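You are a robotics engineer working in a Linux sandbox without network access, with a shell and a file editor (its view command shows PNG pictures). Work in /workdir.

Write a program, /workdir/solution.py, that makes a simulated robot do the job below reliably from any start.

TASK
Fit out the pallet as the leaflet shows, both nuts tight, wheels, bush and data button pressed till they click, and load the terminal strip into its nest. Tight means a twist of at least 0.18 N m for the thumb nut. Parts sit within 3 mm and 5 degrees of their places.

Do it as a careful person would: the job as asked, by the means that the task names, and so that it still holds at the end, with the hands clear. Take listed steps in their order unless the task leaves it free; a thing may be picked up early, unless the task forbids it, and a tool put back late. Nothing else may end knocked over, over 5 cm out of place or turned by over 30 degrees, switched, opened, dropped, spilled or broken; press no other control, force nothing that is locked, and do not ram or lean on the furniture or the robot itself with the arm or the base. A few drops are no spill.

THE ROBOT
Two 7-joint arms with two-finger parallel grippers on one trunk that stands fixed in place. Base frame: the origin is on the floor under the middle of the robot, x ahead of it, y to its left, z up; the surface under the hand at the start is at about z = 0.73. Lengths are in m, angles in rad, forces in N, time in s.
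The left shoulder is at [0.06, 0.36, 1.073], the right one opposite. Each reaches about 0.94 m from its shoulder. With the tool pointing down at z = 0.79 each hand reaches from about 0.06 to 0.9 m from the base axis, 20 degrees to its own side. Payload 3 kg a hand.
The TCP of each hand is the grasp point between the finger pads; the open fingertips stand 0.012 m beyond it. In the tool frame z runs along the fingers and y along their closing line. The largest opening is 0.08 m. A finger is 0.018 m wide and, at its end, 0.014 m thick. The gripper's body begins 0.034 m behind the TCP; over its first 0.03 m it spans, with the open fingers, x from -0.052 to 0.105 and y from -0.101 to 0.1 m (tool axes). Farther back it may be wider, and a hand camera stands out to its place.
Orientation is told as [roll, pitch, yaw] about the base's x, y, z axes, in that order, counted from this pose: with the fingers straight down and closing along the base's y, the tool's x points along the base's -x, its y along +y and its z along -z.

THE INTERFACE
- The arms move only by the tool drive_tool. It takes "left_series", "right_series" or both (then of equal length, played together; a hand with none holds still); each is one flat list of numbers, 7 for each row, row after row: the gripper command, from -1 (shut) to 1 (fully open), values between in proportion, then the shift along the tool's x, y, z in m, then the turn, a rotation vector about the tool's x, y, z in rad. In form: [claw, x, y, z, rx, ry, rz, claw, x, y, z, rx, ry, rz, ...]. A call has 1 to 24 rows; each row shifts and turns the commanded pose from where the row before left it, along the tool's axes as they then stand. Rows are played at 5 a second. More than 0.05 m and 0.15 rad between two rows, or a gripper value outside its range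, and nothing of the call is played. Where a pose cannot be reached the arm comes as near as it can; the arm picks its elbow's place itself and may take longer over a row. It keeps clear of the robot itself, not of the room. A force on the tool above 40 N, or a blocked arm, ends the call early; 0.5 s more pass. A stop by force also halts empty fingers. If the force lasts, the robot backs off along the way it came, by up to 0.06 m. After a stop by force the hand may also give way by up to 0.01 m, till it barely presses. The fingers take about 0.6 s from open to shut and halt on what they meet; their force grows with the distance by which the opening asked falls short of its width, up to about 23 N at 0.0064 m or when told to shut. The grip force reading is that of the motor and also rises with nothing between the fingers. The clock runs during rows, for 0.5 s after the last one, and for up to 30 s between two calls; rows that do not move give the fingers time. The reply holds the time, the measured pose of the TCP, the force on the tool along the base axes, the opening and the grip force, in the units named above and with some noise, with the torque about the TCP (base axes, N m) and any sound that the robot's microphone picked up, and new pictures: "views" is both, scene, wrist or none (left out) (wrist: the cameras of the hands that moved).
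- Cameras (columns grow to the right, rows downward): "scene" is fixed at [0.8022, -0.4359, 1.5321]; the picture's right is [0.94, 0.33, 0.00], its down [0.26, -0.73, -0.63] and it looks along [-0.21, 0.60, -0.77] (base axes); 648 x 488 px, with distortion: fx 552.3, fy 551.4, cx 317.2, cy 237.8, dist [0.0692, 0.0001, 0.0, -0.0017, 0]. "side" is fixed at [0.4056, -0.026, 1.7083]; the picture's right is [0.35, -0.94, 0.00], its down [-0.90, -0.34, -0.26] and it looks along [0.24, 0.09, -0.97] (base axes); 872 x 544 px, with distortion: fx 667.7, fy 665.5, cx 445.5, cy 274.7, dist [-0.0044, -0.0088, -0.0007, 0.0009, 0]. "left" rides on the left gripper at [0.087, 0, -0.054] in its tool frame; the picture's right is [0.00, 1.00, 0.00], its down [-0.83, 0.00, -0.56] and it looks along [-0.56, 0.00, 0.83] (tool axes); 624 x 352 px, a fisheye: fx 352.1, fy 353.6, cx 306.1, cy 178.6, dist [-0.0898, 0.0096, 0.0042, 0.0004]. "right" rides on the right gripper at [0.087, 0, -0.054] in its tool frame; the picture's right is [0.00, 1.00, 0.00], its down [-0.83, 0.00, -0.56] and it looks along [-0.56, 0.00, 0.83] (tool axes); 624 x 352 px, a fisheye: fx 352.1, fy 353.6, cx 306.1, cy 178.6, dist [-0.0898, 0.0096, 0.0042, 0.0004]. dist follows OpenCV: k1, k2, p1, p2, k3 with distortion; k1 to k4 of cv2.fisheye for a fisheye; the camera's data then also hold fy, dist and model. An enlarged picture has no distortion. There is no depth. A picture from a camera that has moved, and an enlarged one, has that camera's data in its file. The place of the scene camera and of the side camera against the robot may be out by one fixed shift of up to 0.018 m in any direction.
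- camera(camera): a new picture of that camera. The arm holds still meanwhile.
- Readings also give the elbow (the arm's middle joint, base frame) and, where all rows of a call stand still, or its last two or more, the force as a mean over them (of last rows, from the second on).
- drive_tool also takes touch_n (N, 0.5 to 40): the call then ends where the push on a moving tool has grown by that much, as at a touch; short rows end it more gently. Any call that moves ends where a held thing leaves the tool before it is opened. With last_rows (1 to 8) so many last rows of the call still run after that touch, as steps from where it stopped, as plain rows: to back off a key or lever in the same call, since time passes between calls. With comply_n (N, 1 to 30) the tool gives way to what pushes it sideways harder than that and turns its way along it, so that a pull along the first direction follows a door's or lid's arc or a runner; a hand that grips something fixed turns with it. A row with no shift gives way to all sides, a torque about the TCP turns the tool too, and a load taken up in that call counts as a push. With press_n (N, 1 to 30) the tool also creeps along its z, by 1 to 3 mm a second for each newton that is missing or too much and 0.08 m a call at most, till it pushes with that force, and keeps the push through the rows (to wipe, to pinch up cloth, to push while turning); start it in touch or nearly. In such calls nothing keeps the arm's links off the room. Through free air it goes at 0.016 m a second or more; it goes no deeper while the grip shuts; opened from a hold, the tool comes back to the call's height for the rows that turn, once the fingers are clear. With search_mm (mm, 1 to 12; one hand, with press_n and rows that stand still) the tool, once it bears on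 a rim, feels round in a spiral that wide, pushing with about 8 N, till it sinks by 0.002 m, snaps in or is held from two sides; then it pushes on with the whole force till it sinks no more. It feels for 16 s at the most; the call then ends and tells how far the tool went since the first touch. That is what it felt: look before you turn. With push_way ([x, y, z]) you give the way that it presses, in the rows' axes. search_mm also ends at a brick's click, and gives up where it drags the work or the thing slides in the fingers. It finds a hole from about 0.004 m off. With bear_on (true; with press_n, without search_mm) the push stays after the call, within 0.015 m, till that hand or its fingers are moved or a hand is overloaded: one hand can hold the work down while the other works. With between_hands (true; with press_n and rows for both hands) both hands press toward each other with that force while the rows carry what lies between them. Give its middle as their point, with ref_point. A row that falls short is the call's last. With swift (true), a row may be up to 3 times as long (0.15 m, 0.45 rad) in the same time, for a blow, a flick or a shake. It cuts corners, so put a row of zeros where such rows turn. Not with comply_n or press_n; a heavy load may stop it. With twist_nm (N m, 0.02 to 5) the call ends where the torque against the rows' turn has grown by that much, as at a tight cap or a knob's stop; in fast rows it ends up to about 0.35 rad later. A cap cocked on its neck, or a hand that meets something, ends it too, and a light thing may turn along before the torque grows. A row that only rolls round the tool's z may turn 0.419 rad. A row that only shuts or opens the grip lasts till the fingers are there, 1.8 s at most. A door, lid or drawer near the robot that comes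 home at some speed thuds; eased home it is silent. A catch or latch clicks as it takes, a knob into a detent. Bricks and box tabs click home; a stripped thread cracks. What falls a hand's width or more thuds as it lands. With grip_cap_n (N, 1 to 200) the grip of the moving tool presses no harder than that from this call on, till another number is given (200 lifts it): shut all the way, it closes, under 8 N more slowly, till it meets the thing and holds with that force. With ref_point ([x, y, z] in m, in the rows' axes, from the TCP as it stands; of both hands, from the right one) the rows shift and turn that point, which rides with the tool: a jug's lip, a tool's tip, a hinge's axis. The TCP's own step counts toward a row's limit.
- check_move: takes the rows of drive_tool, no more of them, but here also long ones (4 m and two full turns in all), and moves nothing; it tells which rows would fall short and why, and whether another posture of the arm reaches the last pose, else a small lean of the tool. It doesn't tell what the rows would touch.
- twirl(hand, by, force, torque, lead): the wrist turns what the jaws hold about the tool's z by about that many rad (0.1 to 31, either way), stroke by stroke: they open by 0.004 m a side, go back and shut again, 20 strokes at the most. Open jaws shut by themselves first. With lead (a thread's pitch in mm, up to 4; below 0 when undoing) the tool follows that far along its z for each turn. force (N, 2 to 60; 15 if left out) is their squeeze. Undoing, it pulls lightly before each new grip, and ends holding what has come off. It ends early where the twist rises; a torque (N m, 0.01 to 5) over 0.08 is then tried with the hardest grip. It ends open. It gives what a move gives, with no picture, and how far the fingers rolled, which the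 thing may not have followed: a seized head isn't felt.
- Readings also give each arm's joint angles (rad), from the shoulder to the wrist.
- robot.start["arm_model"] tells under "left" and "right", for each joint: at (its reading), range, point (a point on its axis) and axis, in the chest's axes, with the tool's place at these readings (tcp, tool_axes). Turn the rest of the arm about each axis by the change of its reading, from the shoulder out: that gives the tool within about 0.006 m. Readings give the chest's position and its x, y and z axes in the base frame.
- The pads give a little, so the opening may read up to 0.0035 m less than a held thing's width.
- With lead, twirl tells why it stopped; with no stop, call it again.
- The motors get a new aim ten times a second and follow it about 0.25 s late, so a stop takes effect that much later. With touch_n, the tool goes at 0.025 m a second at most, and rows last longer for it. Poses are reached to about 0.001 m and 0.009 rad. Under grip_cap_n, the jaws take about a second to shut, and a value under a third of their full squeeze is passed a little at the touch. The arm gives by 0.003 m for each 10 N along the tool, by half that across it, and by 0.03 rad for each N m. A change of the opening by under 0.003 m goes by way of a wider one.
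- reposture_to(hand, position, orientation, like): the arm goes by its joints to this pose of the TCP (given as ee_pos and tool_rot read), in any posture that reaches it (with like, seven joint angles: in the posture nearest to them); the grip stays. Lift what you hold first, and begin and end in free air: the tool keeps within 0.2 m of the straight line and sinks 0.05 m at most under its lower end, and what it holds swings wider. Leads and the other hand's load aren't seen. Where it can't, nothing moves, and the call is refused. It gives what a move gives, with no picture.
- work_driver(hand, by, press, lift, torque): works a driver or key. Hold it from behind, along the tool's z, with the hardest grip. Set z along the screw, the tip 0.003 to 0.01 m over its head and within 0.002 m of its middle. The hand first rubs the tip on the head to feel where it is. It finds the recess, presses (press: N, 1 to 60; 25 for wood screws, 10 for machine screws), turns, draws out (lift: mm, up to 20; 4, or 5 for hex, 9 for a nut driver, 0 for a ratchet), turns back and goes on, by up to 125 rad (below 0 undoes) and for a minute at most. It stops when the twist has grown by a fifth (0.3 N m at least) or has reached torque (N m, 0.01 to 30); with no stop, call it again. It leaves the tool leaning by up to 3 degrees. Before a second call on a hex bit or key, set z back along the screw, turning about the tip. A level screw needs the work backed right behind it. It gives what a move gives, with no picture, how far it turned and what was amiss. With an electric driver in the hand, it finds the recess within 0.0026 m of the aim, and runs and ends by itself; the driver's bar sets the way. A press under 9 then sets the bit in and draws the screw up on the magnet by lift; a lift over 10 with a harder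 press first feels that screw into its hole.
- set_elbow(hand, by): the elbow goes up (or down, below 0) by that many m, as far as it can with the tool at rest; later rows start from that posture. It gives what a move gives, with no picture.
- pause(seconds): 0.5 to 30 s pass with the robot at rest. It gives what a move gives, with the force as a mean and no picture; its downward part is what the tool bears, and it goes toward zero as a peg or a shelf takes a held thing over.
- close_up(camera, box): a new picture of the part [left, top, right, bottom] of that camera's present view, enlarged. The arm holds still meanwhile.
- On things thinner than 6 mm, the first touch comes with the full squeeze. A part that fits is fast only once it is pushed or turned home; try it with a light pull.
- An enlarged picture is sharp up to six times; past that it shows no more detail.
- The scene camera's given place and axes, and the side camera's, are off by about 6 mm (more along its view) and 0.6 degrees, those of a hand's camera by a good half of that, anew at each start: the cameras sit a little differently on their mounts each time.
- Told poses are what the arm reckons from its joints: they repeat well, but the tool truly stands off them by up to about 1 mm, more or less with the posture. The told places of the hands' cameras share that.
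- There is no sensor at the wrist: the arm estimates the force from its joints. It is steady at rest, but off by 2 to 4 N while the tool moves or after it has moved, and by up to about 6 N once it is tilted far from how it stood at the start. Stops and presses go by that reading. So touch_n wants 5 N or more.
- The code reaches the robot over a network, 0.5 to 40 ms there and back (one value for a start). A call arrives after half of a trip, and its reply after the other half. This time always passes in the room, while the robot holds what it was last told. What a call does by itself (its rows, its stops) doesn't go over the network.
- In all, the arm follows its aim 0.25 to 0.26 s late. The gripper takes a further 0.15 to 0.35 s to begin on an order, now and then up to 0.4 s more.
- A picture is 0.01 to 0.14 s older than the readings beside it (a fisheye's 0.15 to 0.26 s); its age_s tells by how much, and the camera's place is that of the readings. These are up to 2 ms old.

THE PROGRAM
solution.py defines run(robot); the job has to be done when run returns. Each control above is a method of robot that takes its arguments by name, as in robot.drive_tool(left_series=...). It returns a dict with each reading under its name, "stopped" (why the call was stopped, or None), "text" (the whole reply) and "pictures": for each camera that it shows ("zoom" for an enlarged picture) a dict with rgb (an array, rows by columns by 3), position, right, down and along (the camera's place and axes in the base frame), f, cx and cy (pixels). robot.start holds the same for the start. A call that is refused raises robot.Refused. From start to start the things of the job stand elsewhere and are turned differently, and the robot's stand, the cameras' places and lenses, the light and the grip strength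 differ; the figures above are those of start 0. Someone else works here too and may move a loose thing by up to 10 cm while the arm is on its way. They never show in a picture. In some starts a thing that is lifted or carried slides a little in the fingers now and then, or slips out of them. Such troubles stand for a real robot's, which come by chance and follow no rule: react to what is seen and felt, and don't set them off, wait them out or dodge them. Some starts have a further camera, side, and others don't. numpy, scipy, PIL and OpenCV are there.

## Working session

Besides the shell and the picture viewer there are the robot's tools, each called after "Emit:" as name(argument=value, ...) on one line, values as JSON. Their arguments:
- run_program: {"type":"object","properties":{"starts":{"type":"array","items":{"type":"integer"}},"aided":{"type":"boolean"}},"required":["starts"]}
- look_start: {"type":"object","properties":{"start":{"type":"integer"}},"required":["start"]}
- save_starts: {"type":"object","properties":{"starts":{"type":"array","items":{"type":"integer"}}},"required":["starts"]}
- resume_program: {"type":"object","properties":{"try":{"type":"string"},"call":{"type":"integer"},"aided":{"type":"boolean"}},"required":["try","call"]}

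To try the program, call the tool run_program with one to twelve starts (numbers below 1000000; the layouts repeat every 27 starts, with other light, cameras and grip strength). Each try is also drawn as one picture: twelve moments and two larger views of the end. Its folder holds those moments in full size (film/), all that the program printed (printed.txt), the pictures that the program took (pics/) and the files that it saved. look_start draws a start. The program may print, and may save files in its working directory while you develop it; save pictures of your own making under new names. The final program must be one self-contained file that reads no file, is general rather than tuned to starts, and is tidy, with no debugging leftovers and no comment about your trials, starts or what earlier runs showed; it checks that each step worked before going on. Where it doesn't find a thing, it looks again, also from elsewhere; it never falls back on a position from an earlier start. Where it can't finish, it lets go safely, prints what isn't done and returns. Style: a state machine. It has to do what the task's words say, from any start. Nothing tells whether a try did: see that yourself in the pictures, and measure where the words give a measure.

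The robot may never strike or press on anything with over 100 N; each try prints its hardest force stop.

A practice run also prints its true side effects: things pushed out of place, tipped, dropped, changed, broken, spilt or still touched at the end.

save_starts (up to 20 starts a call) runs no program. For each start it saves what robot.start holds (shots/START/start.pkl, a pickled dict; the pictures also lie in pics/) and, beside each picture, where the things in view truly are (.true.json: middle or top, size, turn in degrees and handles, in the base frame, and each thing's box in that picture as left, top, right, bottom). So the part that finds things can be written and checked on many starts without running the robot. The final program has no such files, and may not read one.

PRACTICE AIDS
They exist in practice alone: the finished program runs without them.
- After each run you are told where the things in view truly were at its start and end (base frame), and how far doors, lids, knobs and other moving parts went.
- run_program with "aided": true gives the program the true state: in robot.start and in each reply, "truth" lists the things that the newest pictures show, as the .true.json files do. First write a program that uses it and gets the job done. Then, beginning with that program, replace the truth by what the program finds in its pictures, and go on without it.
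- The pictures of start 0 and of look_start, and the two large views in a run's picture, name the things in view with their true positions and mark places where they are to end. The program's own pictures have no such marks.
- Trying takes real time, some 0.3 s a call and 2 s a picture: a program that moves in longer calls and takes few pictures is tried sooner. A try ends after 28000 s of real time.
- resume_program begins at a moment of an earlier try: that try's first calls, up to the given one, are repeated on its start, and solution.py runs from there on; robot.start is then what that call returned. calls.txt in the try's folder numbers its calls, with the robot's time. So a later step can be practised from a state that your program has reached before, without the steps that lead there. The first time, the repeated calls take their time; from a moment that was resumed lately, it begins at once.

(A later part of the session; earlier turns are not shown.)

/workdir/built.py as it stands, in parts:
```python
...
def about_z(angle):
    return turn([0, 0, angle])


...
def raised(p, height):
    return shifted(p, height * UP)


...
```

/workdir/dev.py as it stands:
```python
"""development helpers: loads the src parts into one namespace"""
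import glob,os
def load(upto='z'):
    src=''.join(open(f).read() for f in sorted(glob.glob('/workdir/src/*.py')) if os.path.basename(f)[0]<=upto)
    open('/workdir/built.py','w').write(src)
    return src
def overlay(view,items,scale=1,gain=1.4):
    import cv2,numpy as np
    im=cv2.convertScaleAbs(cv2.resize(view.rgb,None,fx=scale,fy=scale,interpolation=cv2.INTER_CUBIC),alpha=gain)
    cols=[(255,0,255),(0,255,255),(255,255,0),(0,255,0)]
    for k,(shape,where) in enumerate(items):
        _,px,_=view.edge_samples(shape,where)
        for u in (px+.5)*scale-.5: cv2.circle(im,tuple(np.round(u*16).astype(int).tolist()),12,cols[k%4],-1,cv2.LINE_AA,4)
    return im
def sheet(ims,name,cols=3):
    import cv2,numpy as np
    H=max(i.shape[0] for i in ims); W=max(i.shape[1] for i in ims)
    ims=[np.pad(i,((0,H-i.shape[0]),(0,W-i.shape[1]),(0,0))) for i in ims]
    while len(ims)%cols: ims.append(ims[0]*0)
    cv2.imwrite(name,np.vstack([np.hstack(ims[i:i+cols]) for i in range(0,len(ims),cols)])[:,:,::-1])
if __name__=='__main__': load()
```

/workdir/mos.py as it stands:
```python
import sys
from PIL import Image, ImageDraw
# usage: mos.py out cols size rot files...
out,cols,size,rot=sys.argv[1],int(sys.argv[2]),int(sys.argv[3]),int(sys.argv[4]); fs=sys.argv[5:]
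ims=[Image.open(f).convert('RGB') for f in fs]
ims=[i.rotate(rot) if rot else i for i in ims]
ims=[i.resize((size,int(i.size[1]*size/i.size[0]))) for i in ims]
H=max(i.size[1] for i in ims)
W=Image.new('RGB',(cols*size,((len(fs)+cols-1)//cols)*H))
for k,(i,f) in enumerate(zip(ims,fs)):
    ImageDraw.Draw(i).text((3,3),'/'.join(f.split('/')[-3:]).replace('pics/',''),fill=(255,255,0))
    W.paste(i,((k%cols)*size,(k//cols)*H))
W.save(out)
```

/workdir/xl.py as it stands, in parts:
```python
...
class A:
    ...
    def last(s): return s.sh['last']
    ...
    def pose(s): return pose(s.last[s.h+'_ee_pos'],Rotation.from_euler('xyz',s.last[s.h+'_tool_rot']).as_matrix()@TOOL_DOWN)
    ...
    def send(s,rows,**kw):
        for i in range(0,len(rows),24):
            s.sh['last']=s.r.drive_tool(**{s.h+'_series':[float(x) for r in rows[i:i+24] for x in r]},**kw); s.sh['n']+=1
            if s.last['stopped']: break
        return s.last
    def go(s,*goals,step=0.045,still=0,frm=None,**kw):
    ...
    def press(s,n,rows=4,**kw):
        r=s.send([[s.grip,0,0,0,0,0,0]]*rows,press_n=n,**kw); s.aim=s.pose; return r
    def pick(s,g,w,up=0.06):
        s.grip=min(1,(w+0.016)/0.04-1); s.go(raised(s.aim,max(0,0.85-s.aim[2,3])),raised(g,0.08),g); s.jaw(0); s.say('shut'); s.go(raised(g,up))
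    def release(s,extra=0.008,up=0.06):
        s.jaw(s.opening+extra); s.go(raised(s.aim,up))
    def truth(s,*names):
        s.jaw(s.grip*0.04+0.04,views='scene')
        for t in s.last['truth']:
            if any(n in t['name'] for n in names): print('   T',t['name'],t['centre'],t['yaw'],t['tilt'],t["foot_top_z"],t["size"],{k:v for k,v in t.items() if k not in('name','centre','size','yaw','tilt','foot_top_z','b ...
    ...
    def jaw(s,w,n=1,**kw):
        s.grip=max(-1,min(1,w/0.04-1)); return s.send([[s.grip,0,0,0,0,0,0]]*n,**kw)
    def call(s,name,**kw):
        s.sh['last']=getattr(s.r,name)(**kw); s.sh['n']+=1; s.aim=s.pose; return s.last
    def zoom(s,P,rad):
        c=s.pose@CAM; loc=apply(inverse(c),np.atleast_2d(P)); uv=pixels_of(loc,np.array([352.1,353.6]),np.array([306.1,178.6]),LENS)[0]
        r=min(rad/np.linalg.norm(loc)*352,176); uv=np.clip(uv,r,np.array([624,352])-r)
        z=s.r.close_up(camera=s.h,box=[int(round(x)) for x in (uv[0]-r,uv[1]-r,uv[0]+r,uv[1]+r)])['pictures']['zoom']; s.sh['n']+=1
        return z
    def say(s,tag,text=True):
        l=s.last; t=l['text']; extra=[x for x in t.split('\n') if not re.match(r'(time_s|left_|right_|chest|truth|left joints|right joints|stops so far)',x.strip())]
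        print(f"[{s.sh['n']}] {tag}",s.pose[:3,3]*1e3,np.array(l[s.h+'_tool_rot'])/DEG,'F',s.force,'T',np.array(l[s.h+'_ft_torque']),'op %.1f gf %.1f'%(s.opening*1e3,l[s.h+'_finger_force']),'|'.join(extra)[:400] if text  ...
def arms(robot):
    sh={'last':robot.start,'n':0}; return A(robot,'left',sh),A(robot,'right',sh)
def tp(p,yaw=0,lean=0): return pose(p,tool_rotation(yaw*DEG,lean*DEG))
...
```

View /workdir/v/a.png

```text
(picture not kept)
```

```bash
cd /workdir; cat > solution.py <<'EOF'
import sys; sys.path.insert(0,'/workdir')
from xl import *
def run(robot):
    L,R=arms(robot); P=np.array([0.74,0.01,0.757])
    L.pick(tp([0.78,0.255,0.7545],-90),0.056,0.08); L.jaw(0,3); L.say('nest up'); L.truth('nest','leaf')
    L.zoom(L.pose[:3,3],0.1)
    t=tp(P+[0,0.04,0.0145],-90)
    L.go(raised(t,0.06),raised(t,0.034),still=3); L.zoom(L.pose[:3,3],0.1); L.go(raised(t,-0.005),step=0.005,touch_n=8); L.say('nest in'); L.release()
    L.truth('nest','dowel')
    # wheel, front left post
    L.pick(tp([0.607,0.403,0.7435],0),0.026,0.1);L.jaw(0,3); L.zoom(L.pose[:3,3],0.035)
    t=tp(P+[-0.054,0.069,0.0135],-90)
    L.go(raised(t,0.06),raised(t,0.018),still=3); L.zoom(L.pose[:3,3]-[0,0,0.01],0.035); L.go(raised(t,-0.005),step=0.003,touch_n=6); L.say('wheel on'); L.truth('wheel')
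    for f in (8,12,16,22,28):
        L.press(f,5); L.say('press %d'%f)
    L.truth('wheel'); L.zoom(L.pose[:3,3]-[0,0,0.01],0.035); L.release()
    L.pick(tp([0.622,-0.051,0.7615],0),0.018,0.1);L.jaw(0,3); L.zoom(L.pose[:3,3],0.035)
    t=tp(P+[-0.0491,-0.026,0.0125],0)
    L.go(raised(t,0.06),raised(t,0.013),still=3); L.zoom(L.pose[:3,3]-[0,0,0.01],0.035); L.go(raised(t,-0.005),step=0.003,touch_n=6); L.say('bush on'); L.truth('bush')
    for f in (8,12,16,22,28):
        L.press(f,5); L.say('press %d'%f)
    L.truth('bush'); L.zoom(L.pose[:3,3]-[0,0,0.01],0.035); L.release()
    L.go(tp([0.45,0.4,1.0]))
    R.pick(tp([0.604,-0.204,0.7615],30,0),0.024,0.1);R.jaw(0,3); R.zoom(R.pose[:3,3],0.035)
    R.go(tp([0.604,-0.204,0.7615],30,0)); R.release()
    R.pick(tp([0.604,-0.204,0.7625],0,15),0.024,0.1);R.jaw(0,3); R.zoom(R.pose[:3,3],0.035); R.truth('button')
    t=tp(P+[0.049,0,0.0135],0,15)
    R.go(raised(t,0.06),raised(t,0.013),still=3); R.zoom(R.pose[:3,3]-[0,0,0.01],0.035); R.go(raised(t,-0.005),step=0.003,touch_n=6); R.say('button on'); R.truth('button')
    for f in (8,12,16,22,28):
        R.press(f,5,push_way=list(R.aim[:3,:3].T@-UP)); R.say('press %d'%f)
    R.truth('button'); R.zoom(R.pose[:3,3]-[0,0,0.01],0.035); R.release()
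EOF
```

```text
(no output)
```

Emit:
resume_program(try="runs/011_start0", call=15, aided=true)

```text
start 0: the program ran to its end; ended at 121 s after 76 calls; force stops 0; side effects: none; picture: runs/013_start0/film.png
truly, at the start (base frame, m): steel dowel middle [0.63, 0.145, 0.758], turned -90.0 degrees; steel dowel middle [0.695, 0.145, 0.758], turned -90.0 degrees; nest block middle [0.78, 0.215, 0.748], turned -90.0 degrees; sensor flag middle [0.7, -0.13, 0.757], turned -90.0 degrees; terminal strip middle [0.77, -0.144, 0.748], turned -17.0 degrees; corner wheel middle [0.867, 0.344, 0.736], turned 55.0 degrees; corner wheel middle [0.694, 0.405, 0.736], turned -44.0 degrees; corner wheel middle [0.607, 0.403, 0.736], turned 102.0 degrees; corner wheel middle [0.562, 0.181, 0.742], turned 148.0 degrees; thumb nut middle [0.659, -0.153, 0.747], turned 78.0 degrees; thumb nut middle [0.554, -0.008, 0.738], turned 100.0 degrees; index bush middle [0.622, -0.051, 0.75], turned 171.0 degrees; data button middle [0.604, -0.204, 0.75], turned 3.0 degrees; blue hose plug middle [0.682, -0.424, 0.747], turned -112.0 degrees; red hose plug middle [0.727, -0.424, 0.747], turned -112.0 degrees; pallet kit board middle [0.7, 0.01, 0.741], turned -90.0 degrees
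truly, at the end (base frame, m): steel dowel middle [0.76, -0.02, 0.766], turned -90.0 degrees; steel dowel middle [0.761, 0.04, 0.766], turned -78.0 degrees; nest block middle [0.743, 0.01, 0.766], turned -90.0 degrees; sensor flag middle [0.701, -0.13, 0.757], turned -90.0 degrees; terminal strip middle [0.771, -0.144, 0.748], turned -17.0 degrees; corner wheel middle [0.867, 0.344, 0.736], turned 55.0 degrees; corner wheel middle [0.694, 0.405, 0.736], turned -44.0 degrees; corner wheel middle [0.688, 0.079, 0.766], turned 15.0 degrees; thumb nut middle [0.66, -0.153, 0.747], turned 77.0 degrees; thumb nut middle [0.554, -0.008, 0.738], turned 100.0 degrees; index bush middle [0.693, -0.016, 0.761], turned 164.0 degrees; data button middle [0.791, 0.009, 0.759], turned 3.0 degrees; pallet plate middle [0.742, 0.01, 0.763], turned -90.0 degrees; pallet kit board middle [0.702, 0.01, 0.741], turned -90.0 degrees; pallet leaflet middle [0.934, 0.01, 0.863], turned -90.0 degrees; red hose plug middle [0.727, -0.424, 0.747], turned -112.0 degrees
.181, 0.742] 148.0 32 [0.727, 0.756] [0.026, 0.026, 0.012] {}
[32] shut [622.5 -51.9 752.4] [-0.11  0.   -0.17] F [-0.9 -1.2  9.5] T [ 0.08 -0.29  0.11] op 17.3 gf 23.5 
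[38] bush on [690.6 -15.3 770.5] [ 0.    0.23 -0.23] F [-2.1  0.1  2.3] T [ 0.1  -0.23 -0.1 ] op 17.3 gf 22.7 stopped in row 2 (left hand): the force on the tool changed by as much as was asked; the commanded pose now lies on the row's line, as far along as the tool got
   T index bush [0.692, -0.015, 0.769] 170.0 1 [0.758, 0.779] [0.018, 0.018, 0.021] {}
[40] press 8 [691.1 -15.6 770.5] [ 0.    0.   -0.23] F [-2.2  1.8  7.1] T [ 0.13 -0.31 -0.09] op 17.3 gf 22.7 
[41] press 12 [691.2 -15.7 770.5] [ 0.    0.   -0.23] F [-4.9  3.3 12.5] T [ 0.19 -0.28 -0.07] op 17.3 gf 23.0 
[42] press 16 [691.2 -15.7 770.5] [ 0.    0.   -0.23] F [-6.6  4.4 16. ] T [ 0.19 -0.23 -0.08] op 17.3 gf 23.1 
[43] press 22 [691.2 -15.7 770.5] [ 0.    0.   -0.23] F [-10.5   6.7  23.3] T [ 0.21 -0.2  -0.07] op 17.3 gf 23.6 
[44] press 28 [691.3 -15.8 770.5] [ 0.    0.   -0.11] F [-12.2   7.5  27.1] T [ 0.26 -0.17 -0.08] op 17.3 gf 22.7 
   T index bush [0.692, -0.015, 0.769] 170.0 1 [0.758, 0.779] [0.018, 0.018, 0.021] {}
[51] shut [ 603.5 -203.8  761. ] [ 0.    0.   30.02] F [ 0.2 -2.1 -0.8] T [ 0.24 -0.02  0.02] op 22.7 gf 23.2 
[59] shut [ 603.1 -204.   762.5] [  0.   -15.24  -0.29] F [-0.1 -1.4  0.8] T [0.12 0.05 0.2 ] op 22.9 gf 22.9 
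   T data button [0.604, -0.203, 0.85] 3.0 0 [0.84, 0.86] [0.024, 0.024, 0.02] {}
[66] button on [789.4   9.5 779.7] [  0.   -15.24  -0.29] F [-0.2  0.2 -0.1] T [-0.11 -0.2   0.08] op 22.9 gf 23.1 stopped in row 4 (right hand): the force on the tool changed by as much as was asked; the commanded pose now lies on the row's line, as far along as the tool got
   T data button [0.789, 0.01, 0.768] 3.0 0 [0.758, 0.778] [0.024, 0.024, 0.02] {}
[68] press 8 [789.7   9.6 779.3] [  0.11 -15.41  -0.29] F [-0.8 -1.9  7. ] T [ 0.   -0.16  0.1 ] op 22.9 gf 23.3 
[69] press 12 [789.9   8.9 771.5] [  0.   -15.41  -0.29] F [-1.3 -2.9  9.5] T [-0.03  0.01  0.07] op 22.9 gf 23.2 
[70] press 16 [790.1   9.1 771.5] [  0.   -15.47  -0.29] F [-2.1 -3.8 16.6] T [-0.1   0.05  0.07] op 22.9 gf 22.6 
[71] press 22 [790.1   9.1 771.4] [  0.   -15.47  -0.29] F [-5.6 -5.7 22.7] T [-0.14  0.15  0.04] op 22.9 gf 22.8 
[72] press 28 [790.1   9.1 771.4] [  0.   -15.47  -0.29] F [-8.8 -7.6 28.7] T [-0.2   0.22  0.05] op 22.9 gf 22.9 
   T data button [0.791, 0.01, 0.759] 3.0 0 [0.749, 0.77] [0.024, 0.024, 0.02] {}
```

```bash
cd /workdir; d=$(ls -d runs/* | tail -1); sed 's/the commanded pose now lies.*//' $d/printed.txt; python mos.py v/a.png 5 380 0 $d/pics/*zoom.png
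```

```text
[2] shut [779.5 254.8 755.3] [  0.11   0.   -90.01] F [0.1 1.6 0.9] T [-0.04 -0.04  0.09] op 55.9 gf 22.5 
[4] nest up [779.8 254.7 834.7] [  0.11   0.11 -90.01] F [-1.1  0.9 -0.1] T [ 0.01 -0.13  0.  ] op 55.9 gf 23.5 
   T nest block [0.78, 0.215, 0.828] -90.0 0 [0.819, 0.836] [0.152, 0.056, 0.016] {}
   T pallet leaflet [0.934, 0.01, 0.863] -90.0 0 [0.73, 0.995] [0.42, 0.193, 0.265] {}
[9] nest in [739.9  49.8 773.3] [  0.11   0.   -90.01] F [-0.4  0.5  1.3] T [ 0.02 -0.02 -0.07] op 55.9 gf 22.9 stopped in row 8 (left hand): the force on the tool changed by as much as was asked; 
   T steel dowel [0.759, -0.02, 0.766] -90.0 0 [0.748, 0.784] [0.008, 0.008, 0.036] {}
   T steel dowel [0.759, 0.04, 0.766] -90.0 0 [0.748, 0.784] [0.008, 0.008, 0.036] {}
   T nest block [0.74, 0.01, 0.766] -90.0 0 [0.758, 0.774] [0.152, 0.056, 0.016] {}
[14] shut [607.2 402.7 743.3] [0. 0. 0.] F [-0.5  0.7  0.7] T [-0.02 -0.21 -0.04] op 24.7 gf 22.8 
[20] wheel on [686.2  78.8 773.7] [  0.17  -0.17 -89.78] F [-0.9 -1.2  2. ] T [-0.02 -0.26  0.07] op 24.7 gf 22.8 heard: snap|stopped in row 7 (left hand): the force on the tool changed by as much as was asked; 
   T corner wheel [0.867, 0.344, 0.736] 55.0 0 [0.73, 0.742] [0.026, 0.026, 0.012] {}
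   T corner wheel [0.694, 0.405, 0.736] -44.0 0 [0.73, 0.742] [0.026, 0.026, 0.012] {}
   T corner wheel [0.686, 0.079, 0.766] 13.0 0 [0.76, 0.772] [0.026, 0.026, 0.012] {}
   T corner wheel [0.562, 0.181, 0.742] 148.0 33 [0.727, 0.756] [0.026, 0.026, 0.012] {}
[22] press 8 [686.3  78.8 773.7] [  0.11  -0.17 -89.78] F [-4.   0.7  8.3] T [-0.04 -0.16  0.04] op 24.7 gf 23.3 
[23] press 12 [686.3  78.8 773.6] [  0.17  -0.17 -89.67] F [-6.6  1.8 13.4] T [-0.02 -0.18 -0.03] op 24.7 gf 23.5 
[24] press 16 [686.3  78.8 773.6] [  0.17  -0.29 -89.67] F [-7.6  2.1 15.6] T [ 0.08 -0.13 -0.04] op 24.7 gf 22.9 
[25] press 22 [686.4  78.8 773.5] [  0.23  -0.4  -89.78] F [-11.1   3.7  22. ] T [ 0.18 -0.12 -0.02] op 24.7 gf 23.0 
[26] press 28 [686.4  78.1 770.4] [  0.23  -0.11 -89.9 ] F [-12.9   4.4  25.5] T [ 0.15 -0.14  0.03] op 24.8 gf 23.2 
   T corner wheel [0.867, 0.344, 0.736] 55.0 0 [0.73, 0.742] [0.026, 0.026, 0.012] {}
   T corner wheel [0.694, 0.405, 0.736] -44.0 0 [0.73, 0.742] [0.026, 0.026, 0.012] {}
   T corner wheel [0.686, 0.079, 0.766] 15.0 0 [0.76, 0.772] [0.026, 0.026, 0.012] {}
   T corner wheel [0.562, 0.181, 0.742] 148.0 32 [0.727, 0.756] [0.026, 0.026, 0.012] {}
[32] shut [622.5 -51.9 752.4] [-0.11  0.   -0.17] F [-0.9 -1.2  9.5] T [ 0.08 -0.29  0.11] op 17.3 gf 23.5 
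[38] bush on [690.6 -15.3 770.5] [ 0.    0.23 -0.23] F [-2.1  0.1  2.3] T [ 0.1  -0.23 -0.1 ] op 17.3 gf 22.7 stopped in row 2 (left hand): the force on the tool changed by as much as was asked; 
   T index bush [0.692, -0.015, 0.769] 170.0 1 [0.758, 0.779] [0.018, 0.018, 0.021] {}
[40] press 8 [691.1 -15.6 770.5] [ 0.    0.   -0.23] F [-2.2  1.8  7.1] T [ 0.13 -0.31 -0.09] op 17.3 gf 22.7 
[41] press 12 [691.2 -15.7 770.5] [ 0.    0.   -0.23] F [-4.9  3.3 12.5] T [ 0.19 -0.28 -0.07] op 17.3 gf 23.0 
[42] press 16 [691.2 -15.7 770.5] [ 0.    0.   -0.23] F [-6.6  4.4 16. ] T [ 0.19 -0.23 -0.08] op 17.3 gf 23.1 
[43] press 22 [691.2 -15.7 770.5] [ 0.    0.   -0.23] F [-10.5   6.7  23.3] T [ 0.21 -0.2  -0.07] op 17.3 gf 23.6 
[44] press 28 [691.3 -15.8 770.5] [ 0.    0.   -0.11] F [-12.2   7.5  27.1] T [ 0.26 -0.17 -0.08] op 17.3 gf 22.7 
   T index bush [0.692, -0.015, 0.769] 170.0 1 [0.758, 0.779] [0.018, 0.018, 0.021] {}
[51] shut [ 603.5 -203.8  761. ] [ 0.    0.   30.02] F [ 0.2 -2.1 -0.8] T [ 0.24 -0.02  0.02] op 22.7 gf 23.2 
[59] shut [ 603.1 -204.   762.5] [  0.   -15.24  -0.29] F [-0.1 -1.4  0.8] T [0.12 0.05 0.2 ] op 22.9 gf 22.9 
   T data button [0.604, -0.203, 0.85] 3.0 0 [0.84, 0.86] [0.024, 0.024, 0.02] {}
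[66] button on [789.4   9.5 779.7] [  0.   -15.24  -0.29] F [-0.2  0.2 -0.1] T [-0.11 -0.2   0.08] op 22.9 gf 23.1 stopped in row 4 (right hand): the force on the tool changed by as much as was asked; 
   T data button [0.789, 0.01, 0.768] 3.0 0 [0.758, 0.778] [0.024, 0.024, 0.02] {}
[68] press 8 [789.7   9.6 779.3] [  0.11 -15.41  -0.29] F [-0.8 -1.9  7. ] T [ 0.   -0.16  0.1 ] op 22.9 gf 23.3 
[69] press 12 [789.9   8.9 771.5] [  0.   -15.41  -0.29] F [-1.3 -2.9  9.5] T [-0.03  0.01  0.07] op 22.9 gf 23.2 
[70] press 16 [790.1   9.1 771.5] [  0.   -15.47  -0.29] F [-2.1 -3.8 16.6] T [-0.1   0.05  0.07] op 22.9 gf 22.6 
[71] press 22 [790.1   9.1 771.4] [  0.   -15.47  -0.29] F [-5.6 -5.7 22.7] T [-0.14  0.15  0.04] op 22.9 gf 22.8 
[72] press 28 [790.1   9.1 771.4] [  0.   -15.47  -0.29] F [-8.8 -7.6 28.7] T [-0.2   0.22  0.05] op 22.9 gf 22.9 
   T data button [0.791, 0.01, 0.759] 3.0 0 [0.749, 0.77] [0.024, 0.024, 0.02] {}
```

View /workdir/v/a.png

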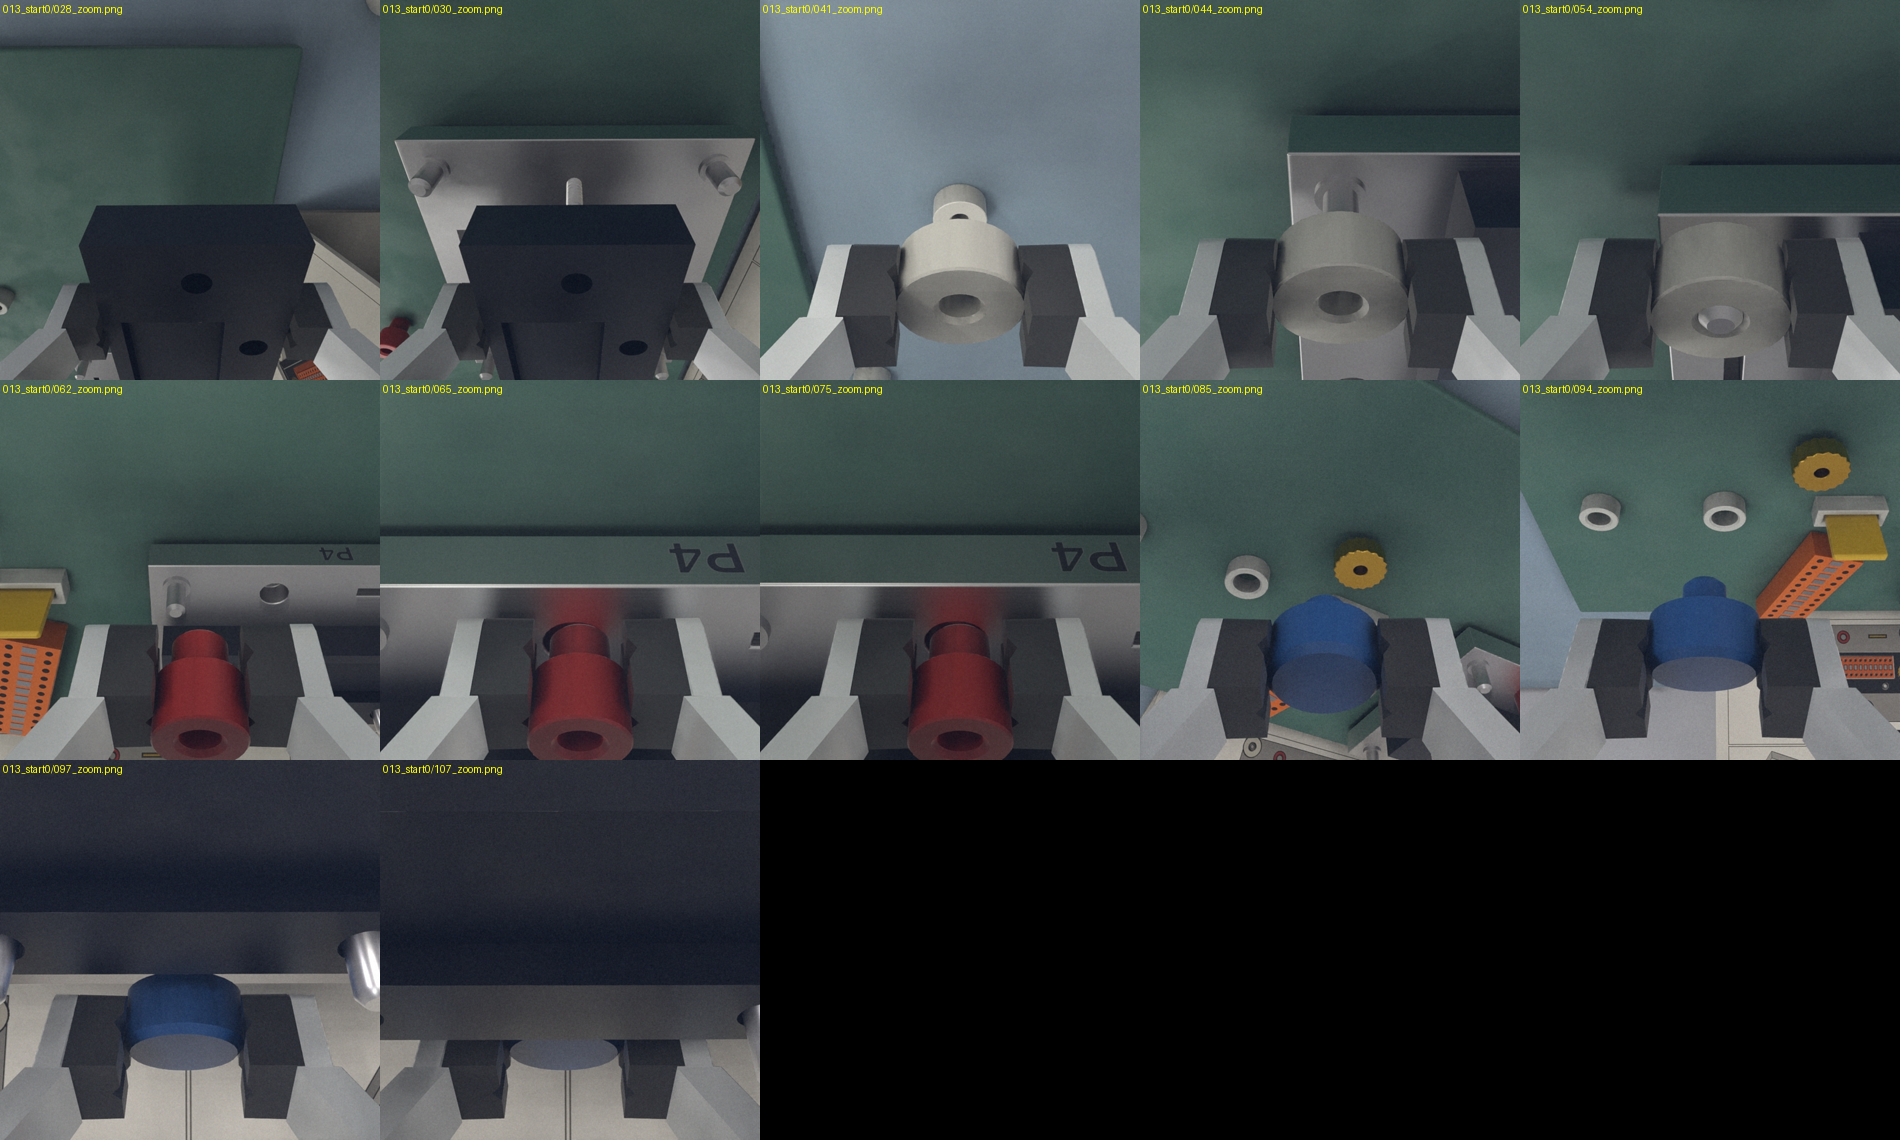

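```bash
cd /workdir; sed -n 40,48p runs/013_start0/calls.txt; cat > solution.py <<'EOF'
import sys; sys.path.insert(0,'/workdir')
from xl import *
def run(robot):
    L,R=arms(robot); P=np.array([0.7405,0.01,0.757])
    L.jaw(0.034,3); L.aim=L.pose; L.truth('plate')
    L.pick(tp([0.622,-0.051,0.7645],0),0.018,0.1)
    t=tp(P+[-0.0491,-0.026,0.0155],0)
    L.go(raised(t,0.06),raised(t,0.013),still=3); L.go(raised(t,-0.005),step=0.003,touch_n=6); L.say('bush on'); L.truth('bush')
    for f in (8,12,16):
        L.go(raised(t,-0.005),step=0.002,touch_n=f); L.say('touch %d'%f)
        if 'snap' in L.last['text']: print({k:v for k,v in L.last.items() if not k.startswith(('left','right','truth','text'))}); break
    L.truth('bush'); L.zoom(L.pose[:3,3]-[0,0,0.01],0.035); L.release()
    L.go(tp([0.45,0.4,1.0]))
    R.pick(tp([0.604,-0.204,0.766],0,15),0.024,0.1)
    t=tp(P+[0.049,0,0.017],0,15)
    R.go(raised(t,0.06),raised(t,0.013),still=3); R.go(raised(t,-0.005),step=0.003,touch_n=6); R.say('button on'); R.truth('button')
    for f in (8,12,16):
        R.go(raised(t,-0.005),step=0.002,touch_n=f); R.say('touch %d'%f)
        if 'snap' in R.last['text']: break
    R.truth('button','plate'); R.release()
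    R.pick(tp([0.7,-0.13,0.771],90),0.004,0.1); R.jaw(0,3); R.zoom(R.pose[:3,3]-[0,0,0.01],0.035)
    t=tp(P+[-0.05,0.024,0.031],90)
    R.go(raised(t,0.06),raised(t,0.004),still=3);R.zoom(R.pose[:3,3]-[0,0,0.02],0.035); R.go(raised(t,-0.015),step=0.003,touch_n=6); R.say('flag in'); R.truth('flag');R.release(0.004)
    R.pick(tp([0.77,-0.144,0.759],-17),0.03,0.1); R.jaw(0,3); R.zoom(R.pose[:3,3],0.08)
    t=tp(P+[-0.007,0,0.016+0.019],90)
    R.go(raised(t,0.06),raised(t,0.004),still=3);R.zoom(R.pose[:3,3]-[0,0,0.02],0.08); R.go(raised(t,-0.01),step=0.003,touch_n=6); R.say('strip in'); R.truth('strip')
    R.press(10,4,search_mm=3); R.say('search'); R.truth('strip');R.release(0.004); R.jaw(0.04,3); R.aim=R.pose
    R.pick(tp([0.659,-0.153,0.759],0),0.026,0.1)
    t=tp(P+[0,-0.062,0.030+0.019],90)
    R.go(raised(t,0.04),raised(t,0.004),still=3); R.go(raised(t,-0.02),step=0.003,touch_n=6); R.say('nut on'); R.truth('nut')
    for by in (31,31,3):
        R.call('twirl',hand='right',by=by,lead=1.0,force=15,torque=0.3); R.say('twirl'); print(R.last['time_s']); R.grip=R.opening/0.04-1; R.truth('nut','plate')
    R.zoom(R.pose[:3,3]-[0,0,0.01],0.035)
EOF
```

```text
40 58.1 s drive_tool
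41 59.6 s drive_tool
42 60.4 s drive_tool
43 60.4 s close_up
44 62.4 s drive_tool
45 63.3 s drive_tool
46 66.8 s drive_tool
47 68.1 s drive_tool
48 69.3 s drive_tool
```

Emit:
resume_program(try="runs/013_start0", call=45, aided=true)

```text
start 0: the program ran to its end; ended at 256 s after 65 calls; force stops 0; side effects: none; picture: runs/014_start0/film.png
truly, at the start (base frame, m): steel dowel middle [0.63, 0.145, 0.758], turned -90.0 degrees; steel dowel middle [0.695, 0.145, 0.758], turned -90.0 degrees; nest block middle [0.78, 0.215, 0.748], turned -90.0 degrees; sensor flag middle [0.7, -0.13, 0.757], turned -90.0 degrees; terminal strip middle [0.77, -0.144, 0.748], turned -17.0 degrees; corner wheel middle [0.867, 0.344, 0.736], turned 55.0 degrees; corner wheel middle [0.694, 0.405, 0.736], turned -44.0 degrees; corner wheel middle [0.607, 0.403, 0.736], turned 102.0 degrees; corner wheel middle [0.562, 0.181, 0.742], turned 148.0 degrees; thumb nut middle [0.659, -0.153, 0.747], turned 78.0 degrees; thumb nut middle [0.554, -0.008, 0.738], turned 100.0 degrees; index bush middle [0.622, -0.051, 0.75], turned 171.0 degrees; data button middle [0.604, -0.204, 0.75], turned 3.0 degrees; blue hose plug middle [0.682, -0.424, 0.747], turned -112.0 degrees; red hose plug middle [0.727, -0.424, 0.747], turned -112.0 degrees; pallet kit board middle [0.7, 0.01, 0.741], turned -90.0 degrees
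truly, at the end (base frame, m): steel dowel middle [0.761, -0.02, 0.766], turned -80.0 degrees; steel dowel middle [0.761, 0.04, 0.766], turned -75.0 degrees; nest block middle [0.743, 0.01, 0.766], turned -90.0 degrees; sensor flag middle [0.659, 0.029, 0.742], turned -90.0 degrees; terminal strip middle [0.736, 0.01, 0.776], turned 90.0 degrees; corner wheel middle [0.867, 0.344, 0.736], turned 55.0 degrees; corner wheel middle [0.694, 0.405, 0.736], turned -44.0 degrees; corner wheel middle [0.688, 0.079, 0.766], turned 15.0 degrees; thumb nut middle [0.741, -0.052, 0.787], turned 104.0 degrees; thumb nut middle [0.554, -0.008, 0.738], turned 100.0 degrees; index bush middle [0.693, -0.016, 0.76], turned 168.0 degrees; data button middle [0.791, 0.009, 0.759], turned 4.0 degrees; pallet plate middle [0.742, 0.01, 0.763], turned -90.0 degrees; pallet kit board middle [0.701, 0.01, 0.741], turned -90.0 degrees; pallet leaflet middle [0.934, 0.01, 0.863], turned -90.0 degrees; red hose plug middle [0.727, -0.424, 0.747], turned -112.0 degrees
hanged by as much as was asked; the commanded pose now lies on the row's line, as far along as the tool got
   T terminal strip [0.733, 0.012, 0.782] 90.0 0 [0.774, 0.791] [0.088, 0.03, 0.017] {}
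[48] search [736.3   7.  785.6] [ 0.   -0.4  89.78] F [-0.8  0.1  0.1] T [ 0.02 -0.09  0.05] op 29.3 gf 23.4 the right tool went since the first touch: [0.0026, -0.0028, -0.0066]|stopped in row 4 (right hand): it sank and bears again, or is held from two sides; the commanded pose is now the measured one
   T terminal strip [0.736, 0.01, 0.776] 90.0 0 [0.768, 0.785] [0.088, 0.03, 0.017] {}
[54] shut [ 658.5 -153.8  759.2] [-0.11 -0.06  0.  ] F [-1. -1.  0.] T [-0.02 -0.09  0.05] op 24.7 gf 22.7 
[57] nut on [740.3 -52.2 805.5] [-0.23  0.   90.01] F [-0.8 -0.4  0.2] T [ 0.08 -0.15 -0.03] op 24.7 gf 23.5 stopped in row 4 (right hand): the force on the tool changed by as much as was asked; the commanded pose now lies on the row's line, as far along as the tool got
   T thumb nut [0.741, -0.05, 0.794] 165.0 3 [0.786, 0.803] [0.026, 0.026, 0.015] {}
   T thumb nut [0.554, -0.008, 0.738] 100.0 0 [0.73, 0.745] [0.026, 0.026, 0.015] {}
[59] twirl [743.5 -50.1 804.8] [   0.23   -0.17 -121.18] F [-0.9 -1.5  0.2] T [ 0.14 -0.18  0.08] op 24.6 gf 13.4 fingers rolled: 7.348|strokes: 9|stopped: the arm has no room for the strokes
212.8
   T thumb nut [0.741, -0.052, 0.787] 103.0 0 [0.779, 0.794] [0.026, 0.026, 0.015] {}
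   T thumb nut [0.554, -0.008, 0.738] 100.0 0 [0.73, 0.745] [0.026, 0.026, 0.015] {}
   T pallet plate [0.742, 0.01, 0.763] -90.0 0 [0.74, 0.787] [0.162, 0.132, 0.047] {}
[61] twirl [743.5 -50.1 804.9] [   0.23   -0.17 -121.3 ] F [-0.5 -1.4 -0.1] T [ 0.14 -0.15  0.11] op 24.6 gf 13.3 fingers rolled: 0.035|strokes: 5|stopped: the arm has no room for the strokes
240.3
   T thumb nut [0.741, -0.052, 0.787] 104.0 0 [0.779, 0.794] [0.026, 0.026, 0.015] {}
   T thumb nut [0.554, -0.008, 0.738] 100.0 0 [0.73, 0.745] [0.026, 0.026, 0.015] {}
   T pallet plate [0.742, 0.01, 0.763] -90.0 0 [0.74, 0.787] [0.162, 0.132, 0.047] {}
[63] twirl [743.5 -50.1 804.9] [   0.23   -0.17 -121.3 ] F [-0.5 -1.8  0.2] T [ 0.17 -0.16  0.13] op 24.6 gf 13.8 fingers rolled: 0.0|strokes: 3|stopped: the arm has no room for the strokes
254.3
   T thumb nut [0.741, -0.052, 0.787] 104.0 0 [0.779, 0.794] [0.026, 0.026, 0.015] {}
   T thumb nut [0.554, -0.008, 0.738] 100.0 0 [0.73, 0.745] [0.026, 0.026, 0.015] {}
   T pallet plate [0.742, 0.01, 0.763] -90.0 0 [0.74, 0.787] [0.162, 0.132, 0.047] {}
```

```bash
cd /workdir; d=$(ls -d runs/* | tail -1); sed 's/the commanded pose now lies.*//' $d/printed.txt | head -22; python mos.py v/a.png 6 320 0 $(ls $d/pics/*zoom.png | tail -6)
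```

```text
   T pallet plate [0.742, 0.01, 0.763] -90.0 0 [0.74, 0.787] [0.162, 0.132, 0.047] {}
[4] shut [621.4 -51.  763.1] [ 0.11  0.   -0.34] F [-1.1  0.9  1.5] T [-0.08 -0.12  0.  ] op 16.9 gf 22.6 
[7] bush on [691.1 -16.4 772.2] [ 0.    0.   -0.23] F [-0.9  0.4  2.8] T [-0.04 -0.13 -0.01] op 17.0 gf 23.1 heard: snap|stopped in row 7 (left hand): the force on the tool changed by as much as was asked; 
   T index bush [0.693, -0.016, 0.76] 169.0 0 [0.749, 0.77] [0.018, 0.018, 0.021] {}
[9] touch 8 [691.1 -16.4 772.1] [ 0.11  0.   -0.23] F [0.  0.1 2.1] T [ 0.09 -0.04  0.1 ] op 17.0 gf 22.8 stopped in row 3 (left hand): the force on the tool changed by as much as was asked; 
[10] touch 12 [691.1 -16.4 772.1] [ 0.11 -0.11 -0.23] F [-6.1  3.5 12.6] T [ 0.12 -0.05  0.05] op 17.0 gf 22.7 
[11] touch 16 [691.2 -16.4 772.1] [ 0.11 -0.11 -0.23] F [-5.2  2.9 12. ] T [ 0.13 -0.07  0.05] op 17.0 gf 22.9 
   T index bush [0.693, -0.016, 0.76] 168.0 0 [0.749, 0.77] [0.018, 0.018, 0.021] {}
[18] shut [ 603.7 -204.5  765.9] [ -0.11 -14.78  -0.11] F [0.5 0.4 1.1] T [-0.06  0.14  0.  ] op 22.5 gf 22.6 
[21] button on [789.5  10.6 783.5] [  0.   -15.13  -0.11] F [ 0.4 -0.6 -0.2] T [ 0.03 -0.08 -0.05] op 22.4 gf 22.7 stopped in row 5 (right hand): the force on the tool changed by as much as was asked; 
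   T data button [0.791, 0.011, 0.768] 3.0 2 [0.758, 0.779] [0.024, 0.024, 0.02] {}
[23] touch 8 [789.9  10.8 783.5] [  0.23 -15.3   -0.23] F [-0.6 -0.5 -0.9] T [ 0.05 -0.2   0.01] op 22.4 gf 23.3 stopped in row 5 (right hand): the force on the tool changed by as much as was asked; 
[24] touch 12 [789.7   8.7 774.5] [ -0.11 -14.9   -0.17] F [ 0.1 -2.7  2.4] T [-0.05 -0.16  0.1 ] op 22.4 gf 23.3 heard: snap|stopped in row 8 (right hand): the force on the tool changed by as much as was asked; 
   T data button [0.791, 0.009, 0.759] 4.0 0 [0.749, 0.77] [0.024, 0.024, 0.02] {}
   T pallet plate [0.742, 0.01, 0.763] -90.0 0 [0.74, 0.787] [0.162, 0.132, 0.047] {}
[29] shut [ 699.9 -129.9  771.1] [ 0.   -0.11 90.13] F [-0.8  0.2  0.7] T [-0.1  -0.1   0.01] op 3.5 gf 22.8 
[35] flag in [690.5  34.4 789. ] [ 0.   -0.11 90.13] F [-0.8  0.5  0.5] T [ 0.02 -0.1   0.06] op 3.5 gf 23.1 stopped in row 4 (right hand): the force on the tool changed by as much as was asked; 
   T sensor flag [0.69, 0.034, 0.775] -90.0 0 [0.758, 0.792] [0.026, 0.004, 0.034] {}
[40] shut [ 769.3 -143.8  758.2] [ -0.23  -0.17 -17.02] F [ 0.9 -0.4  0.1] T [0.1  0.06 0.02] op 29.3 gf 22.8 
[46] strip in [733.3   9.9 792.1] [-0.11 -0.11 89.78] F [-0.4 -0.9  1.2] T [ 0.08 -0.09  0.08] op 29.3 gf 22.6 stopped in row 4 (right hand): the force on the tool changed by as much as was asked; 
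   T terminal strip [0.733, 0.012, 0.782] 90.0 0 [0.774, 0.791] [0.088, 0.03, 0.017] {}
[48] search [736.3   7.  785.6] [ 0.   -0.4  89.78] F [-0.8  0.1  0.1] T [ 0.02 -0.09  0.05] op 29.3 gf 23.4 the right tool went since the first touch: [0.0026, -0.0028, -0.0066]|stopped in row 4 (right hand): it sank and bears again, or is held from two sides; the commanded pose is now the measured one
```

View /workdir/v/a.png

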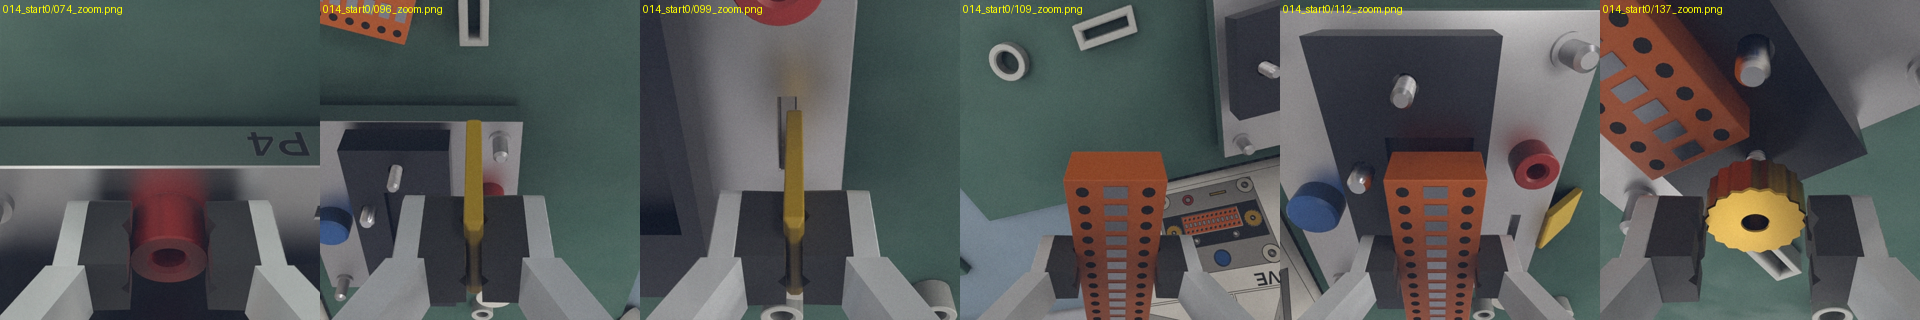

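```bash
cd /workdir; tail -12 runs/014_start0/calls.txt; cat > solution.py <<'EOF'
import sys; sys.path.insert(0,'/workdir')
from xl import *
def run(robot):
    L,R=arms(robot)
    def j(tag): R.say(tag); print('    ',R.last['right_joint angles'],R.last['right_elbow'],[x for x in R.last['text'].split('\n') if 'allow' in x],R.last['time_s'])
    print([k for k in robot.start]); j('start')
    R.jaw(0.034,2); j('open')
    c=np.array([0.7415,-0.052,0.800])
    def roll(a,lead=0,**kw):
        n=int(np.ceil(abs(a)/0.41)); r=R.send([[R.grip,0,0,lead*a/2/np.pi/n,0,0,a/n]]*n,**kw)
        R.aim=R.aim@pose((0,0,lead*a/2/np.pi),about_z(a))
        return r
    R.aim=R.pose; R.go(raised(R.aim,0.03),tp(c+[0,0,0.03],-20),tp(c+[0,0,0.03],100),tp(c,100)); j('at')
    for k in range(16):
        R.jaw(0); r=roll(np.pi,0.001,twist_nm=0.3); j('turned')
        if r['stopped']:
            R.aim=R.pose
            R.jaw(0,4); j('still'); R.truth('nut','plate')
            for i in range(10):
                roll(0.06); R.jaw(0,3); R.say('more')
            R.truth('nut','plate')
            break
        R.jaw(0.031); roll(-np.pi)
EOF
```

```text
99 150.1 s drive_tool
100 151.2 s drive_tool
101 154.9 s drive_tool
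102 156.2 s drive_tool
103 156.9 s drive_tool
104 212.8 s twirl
105 214.1 s drive_tool
106 240.3 s twirl
107 241.6 s drive_tool
108 254.3 s twirl
109 255.6 s drive_tool
110 255.7 s close_up
```

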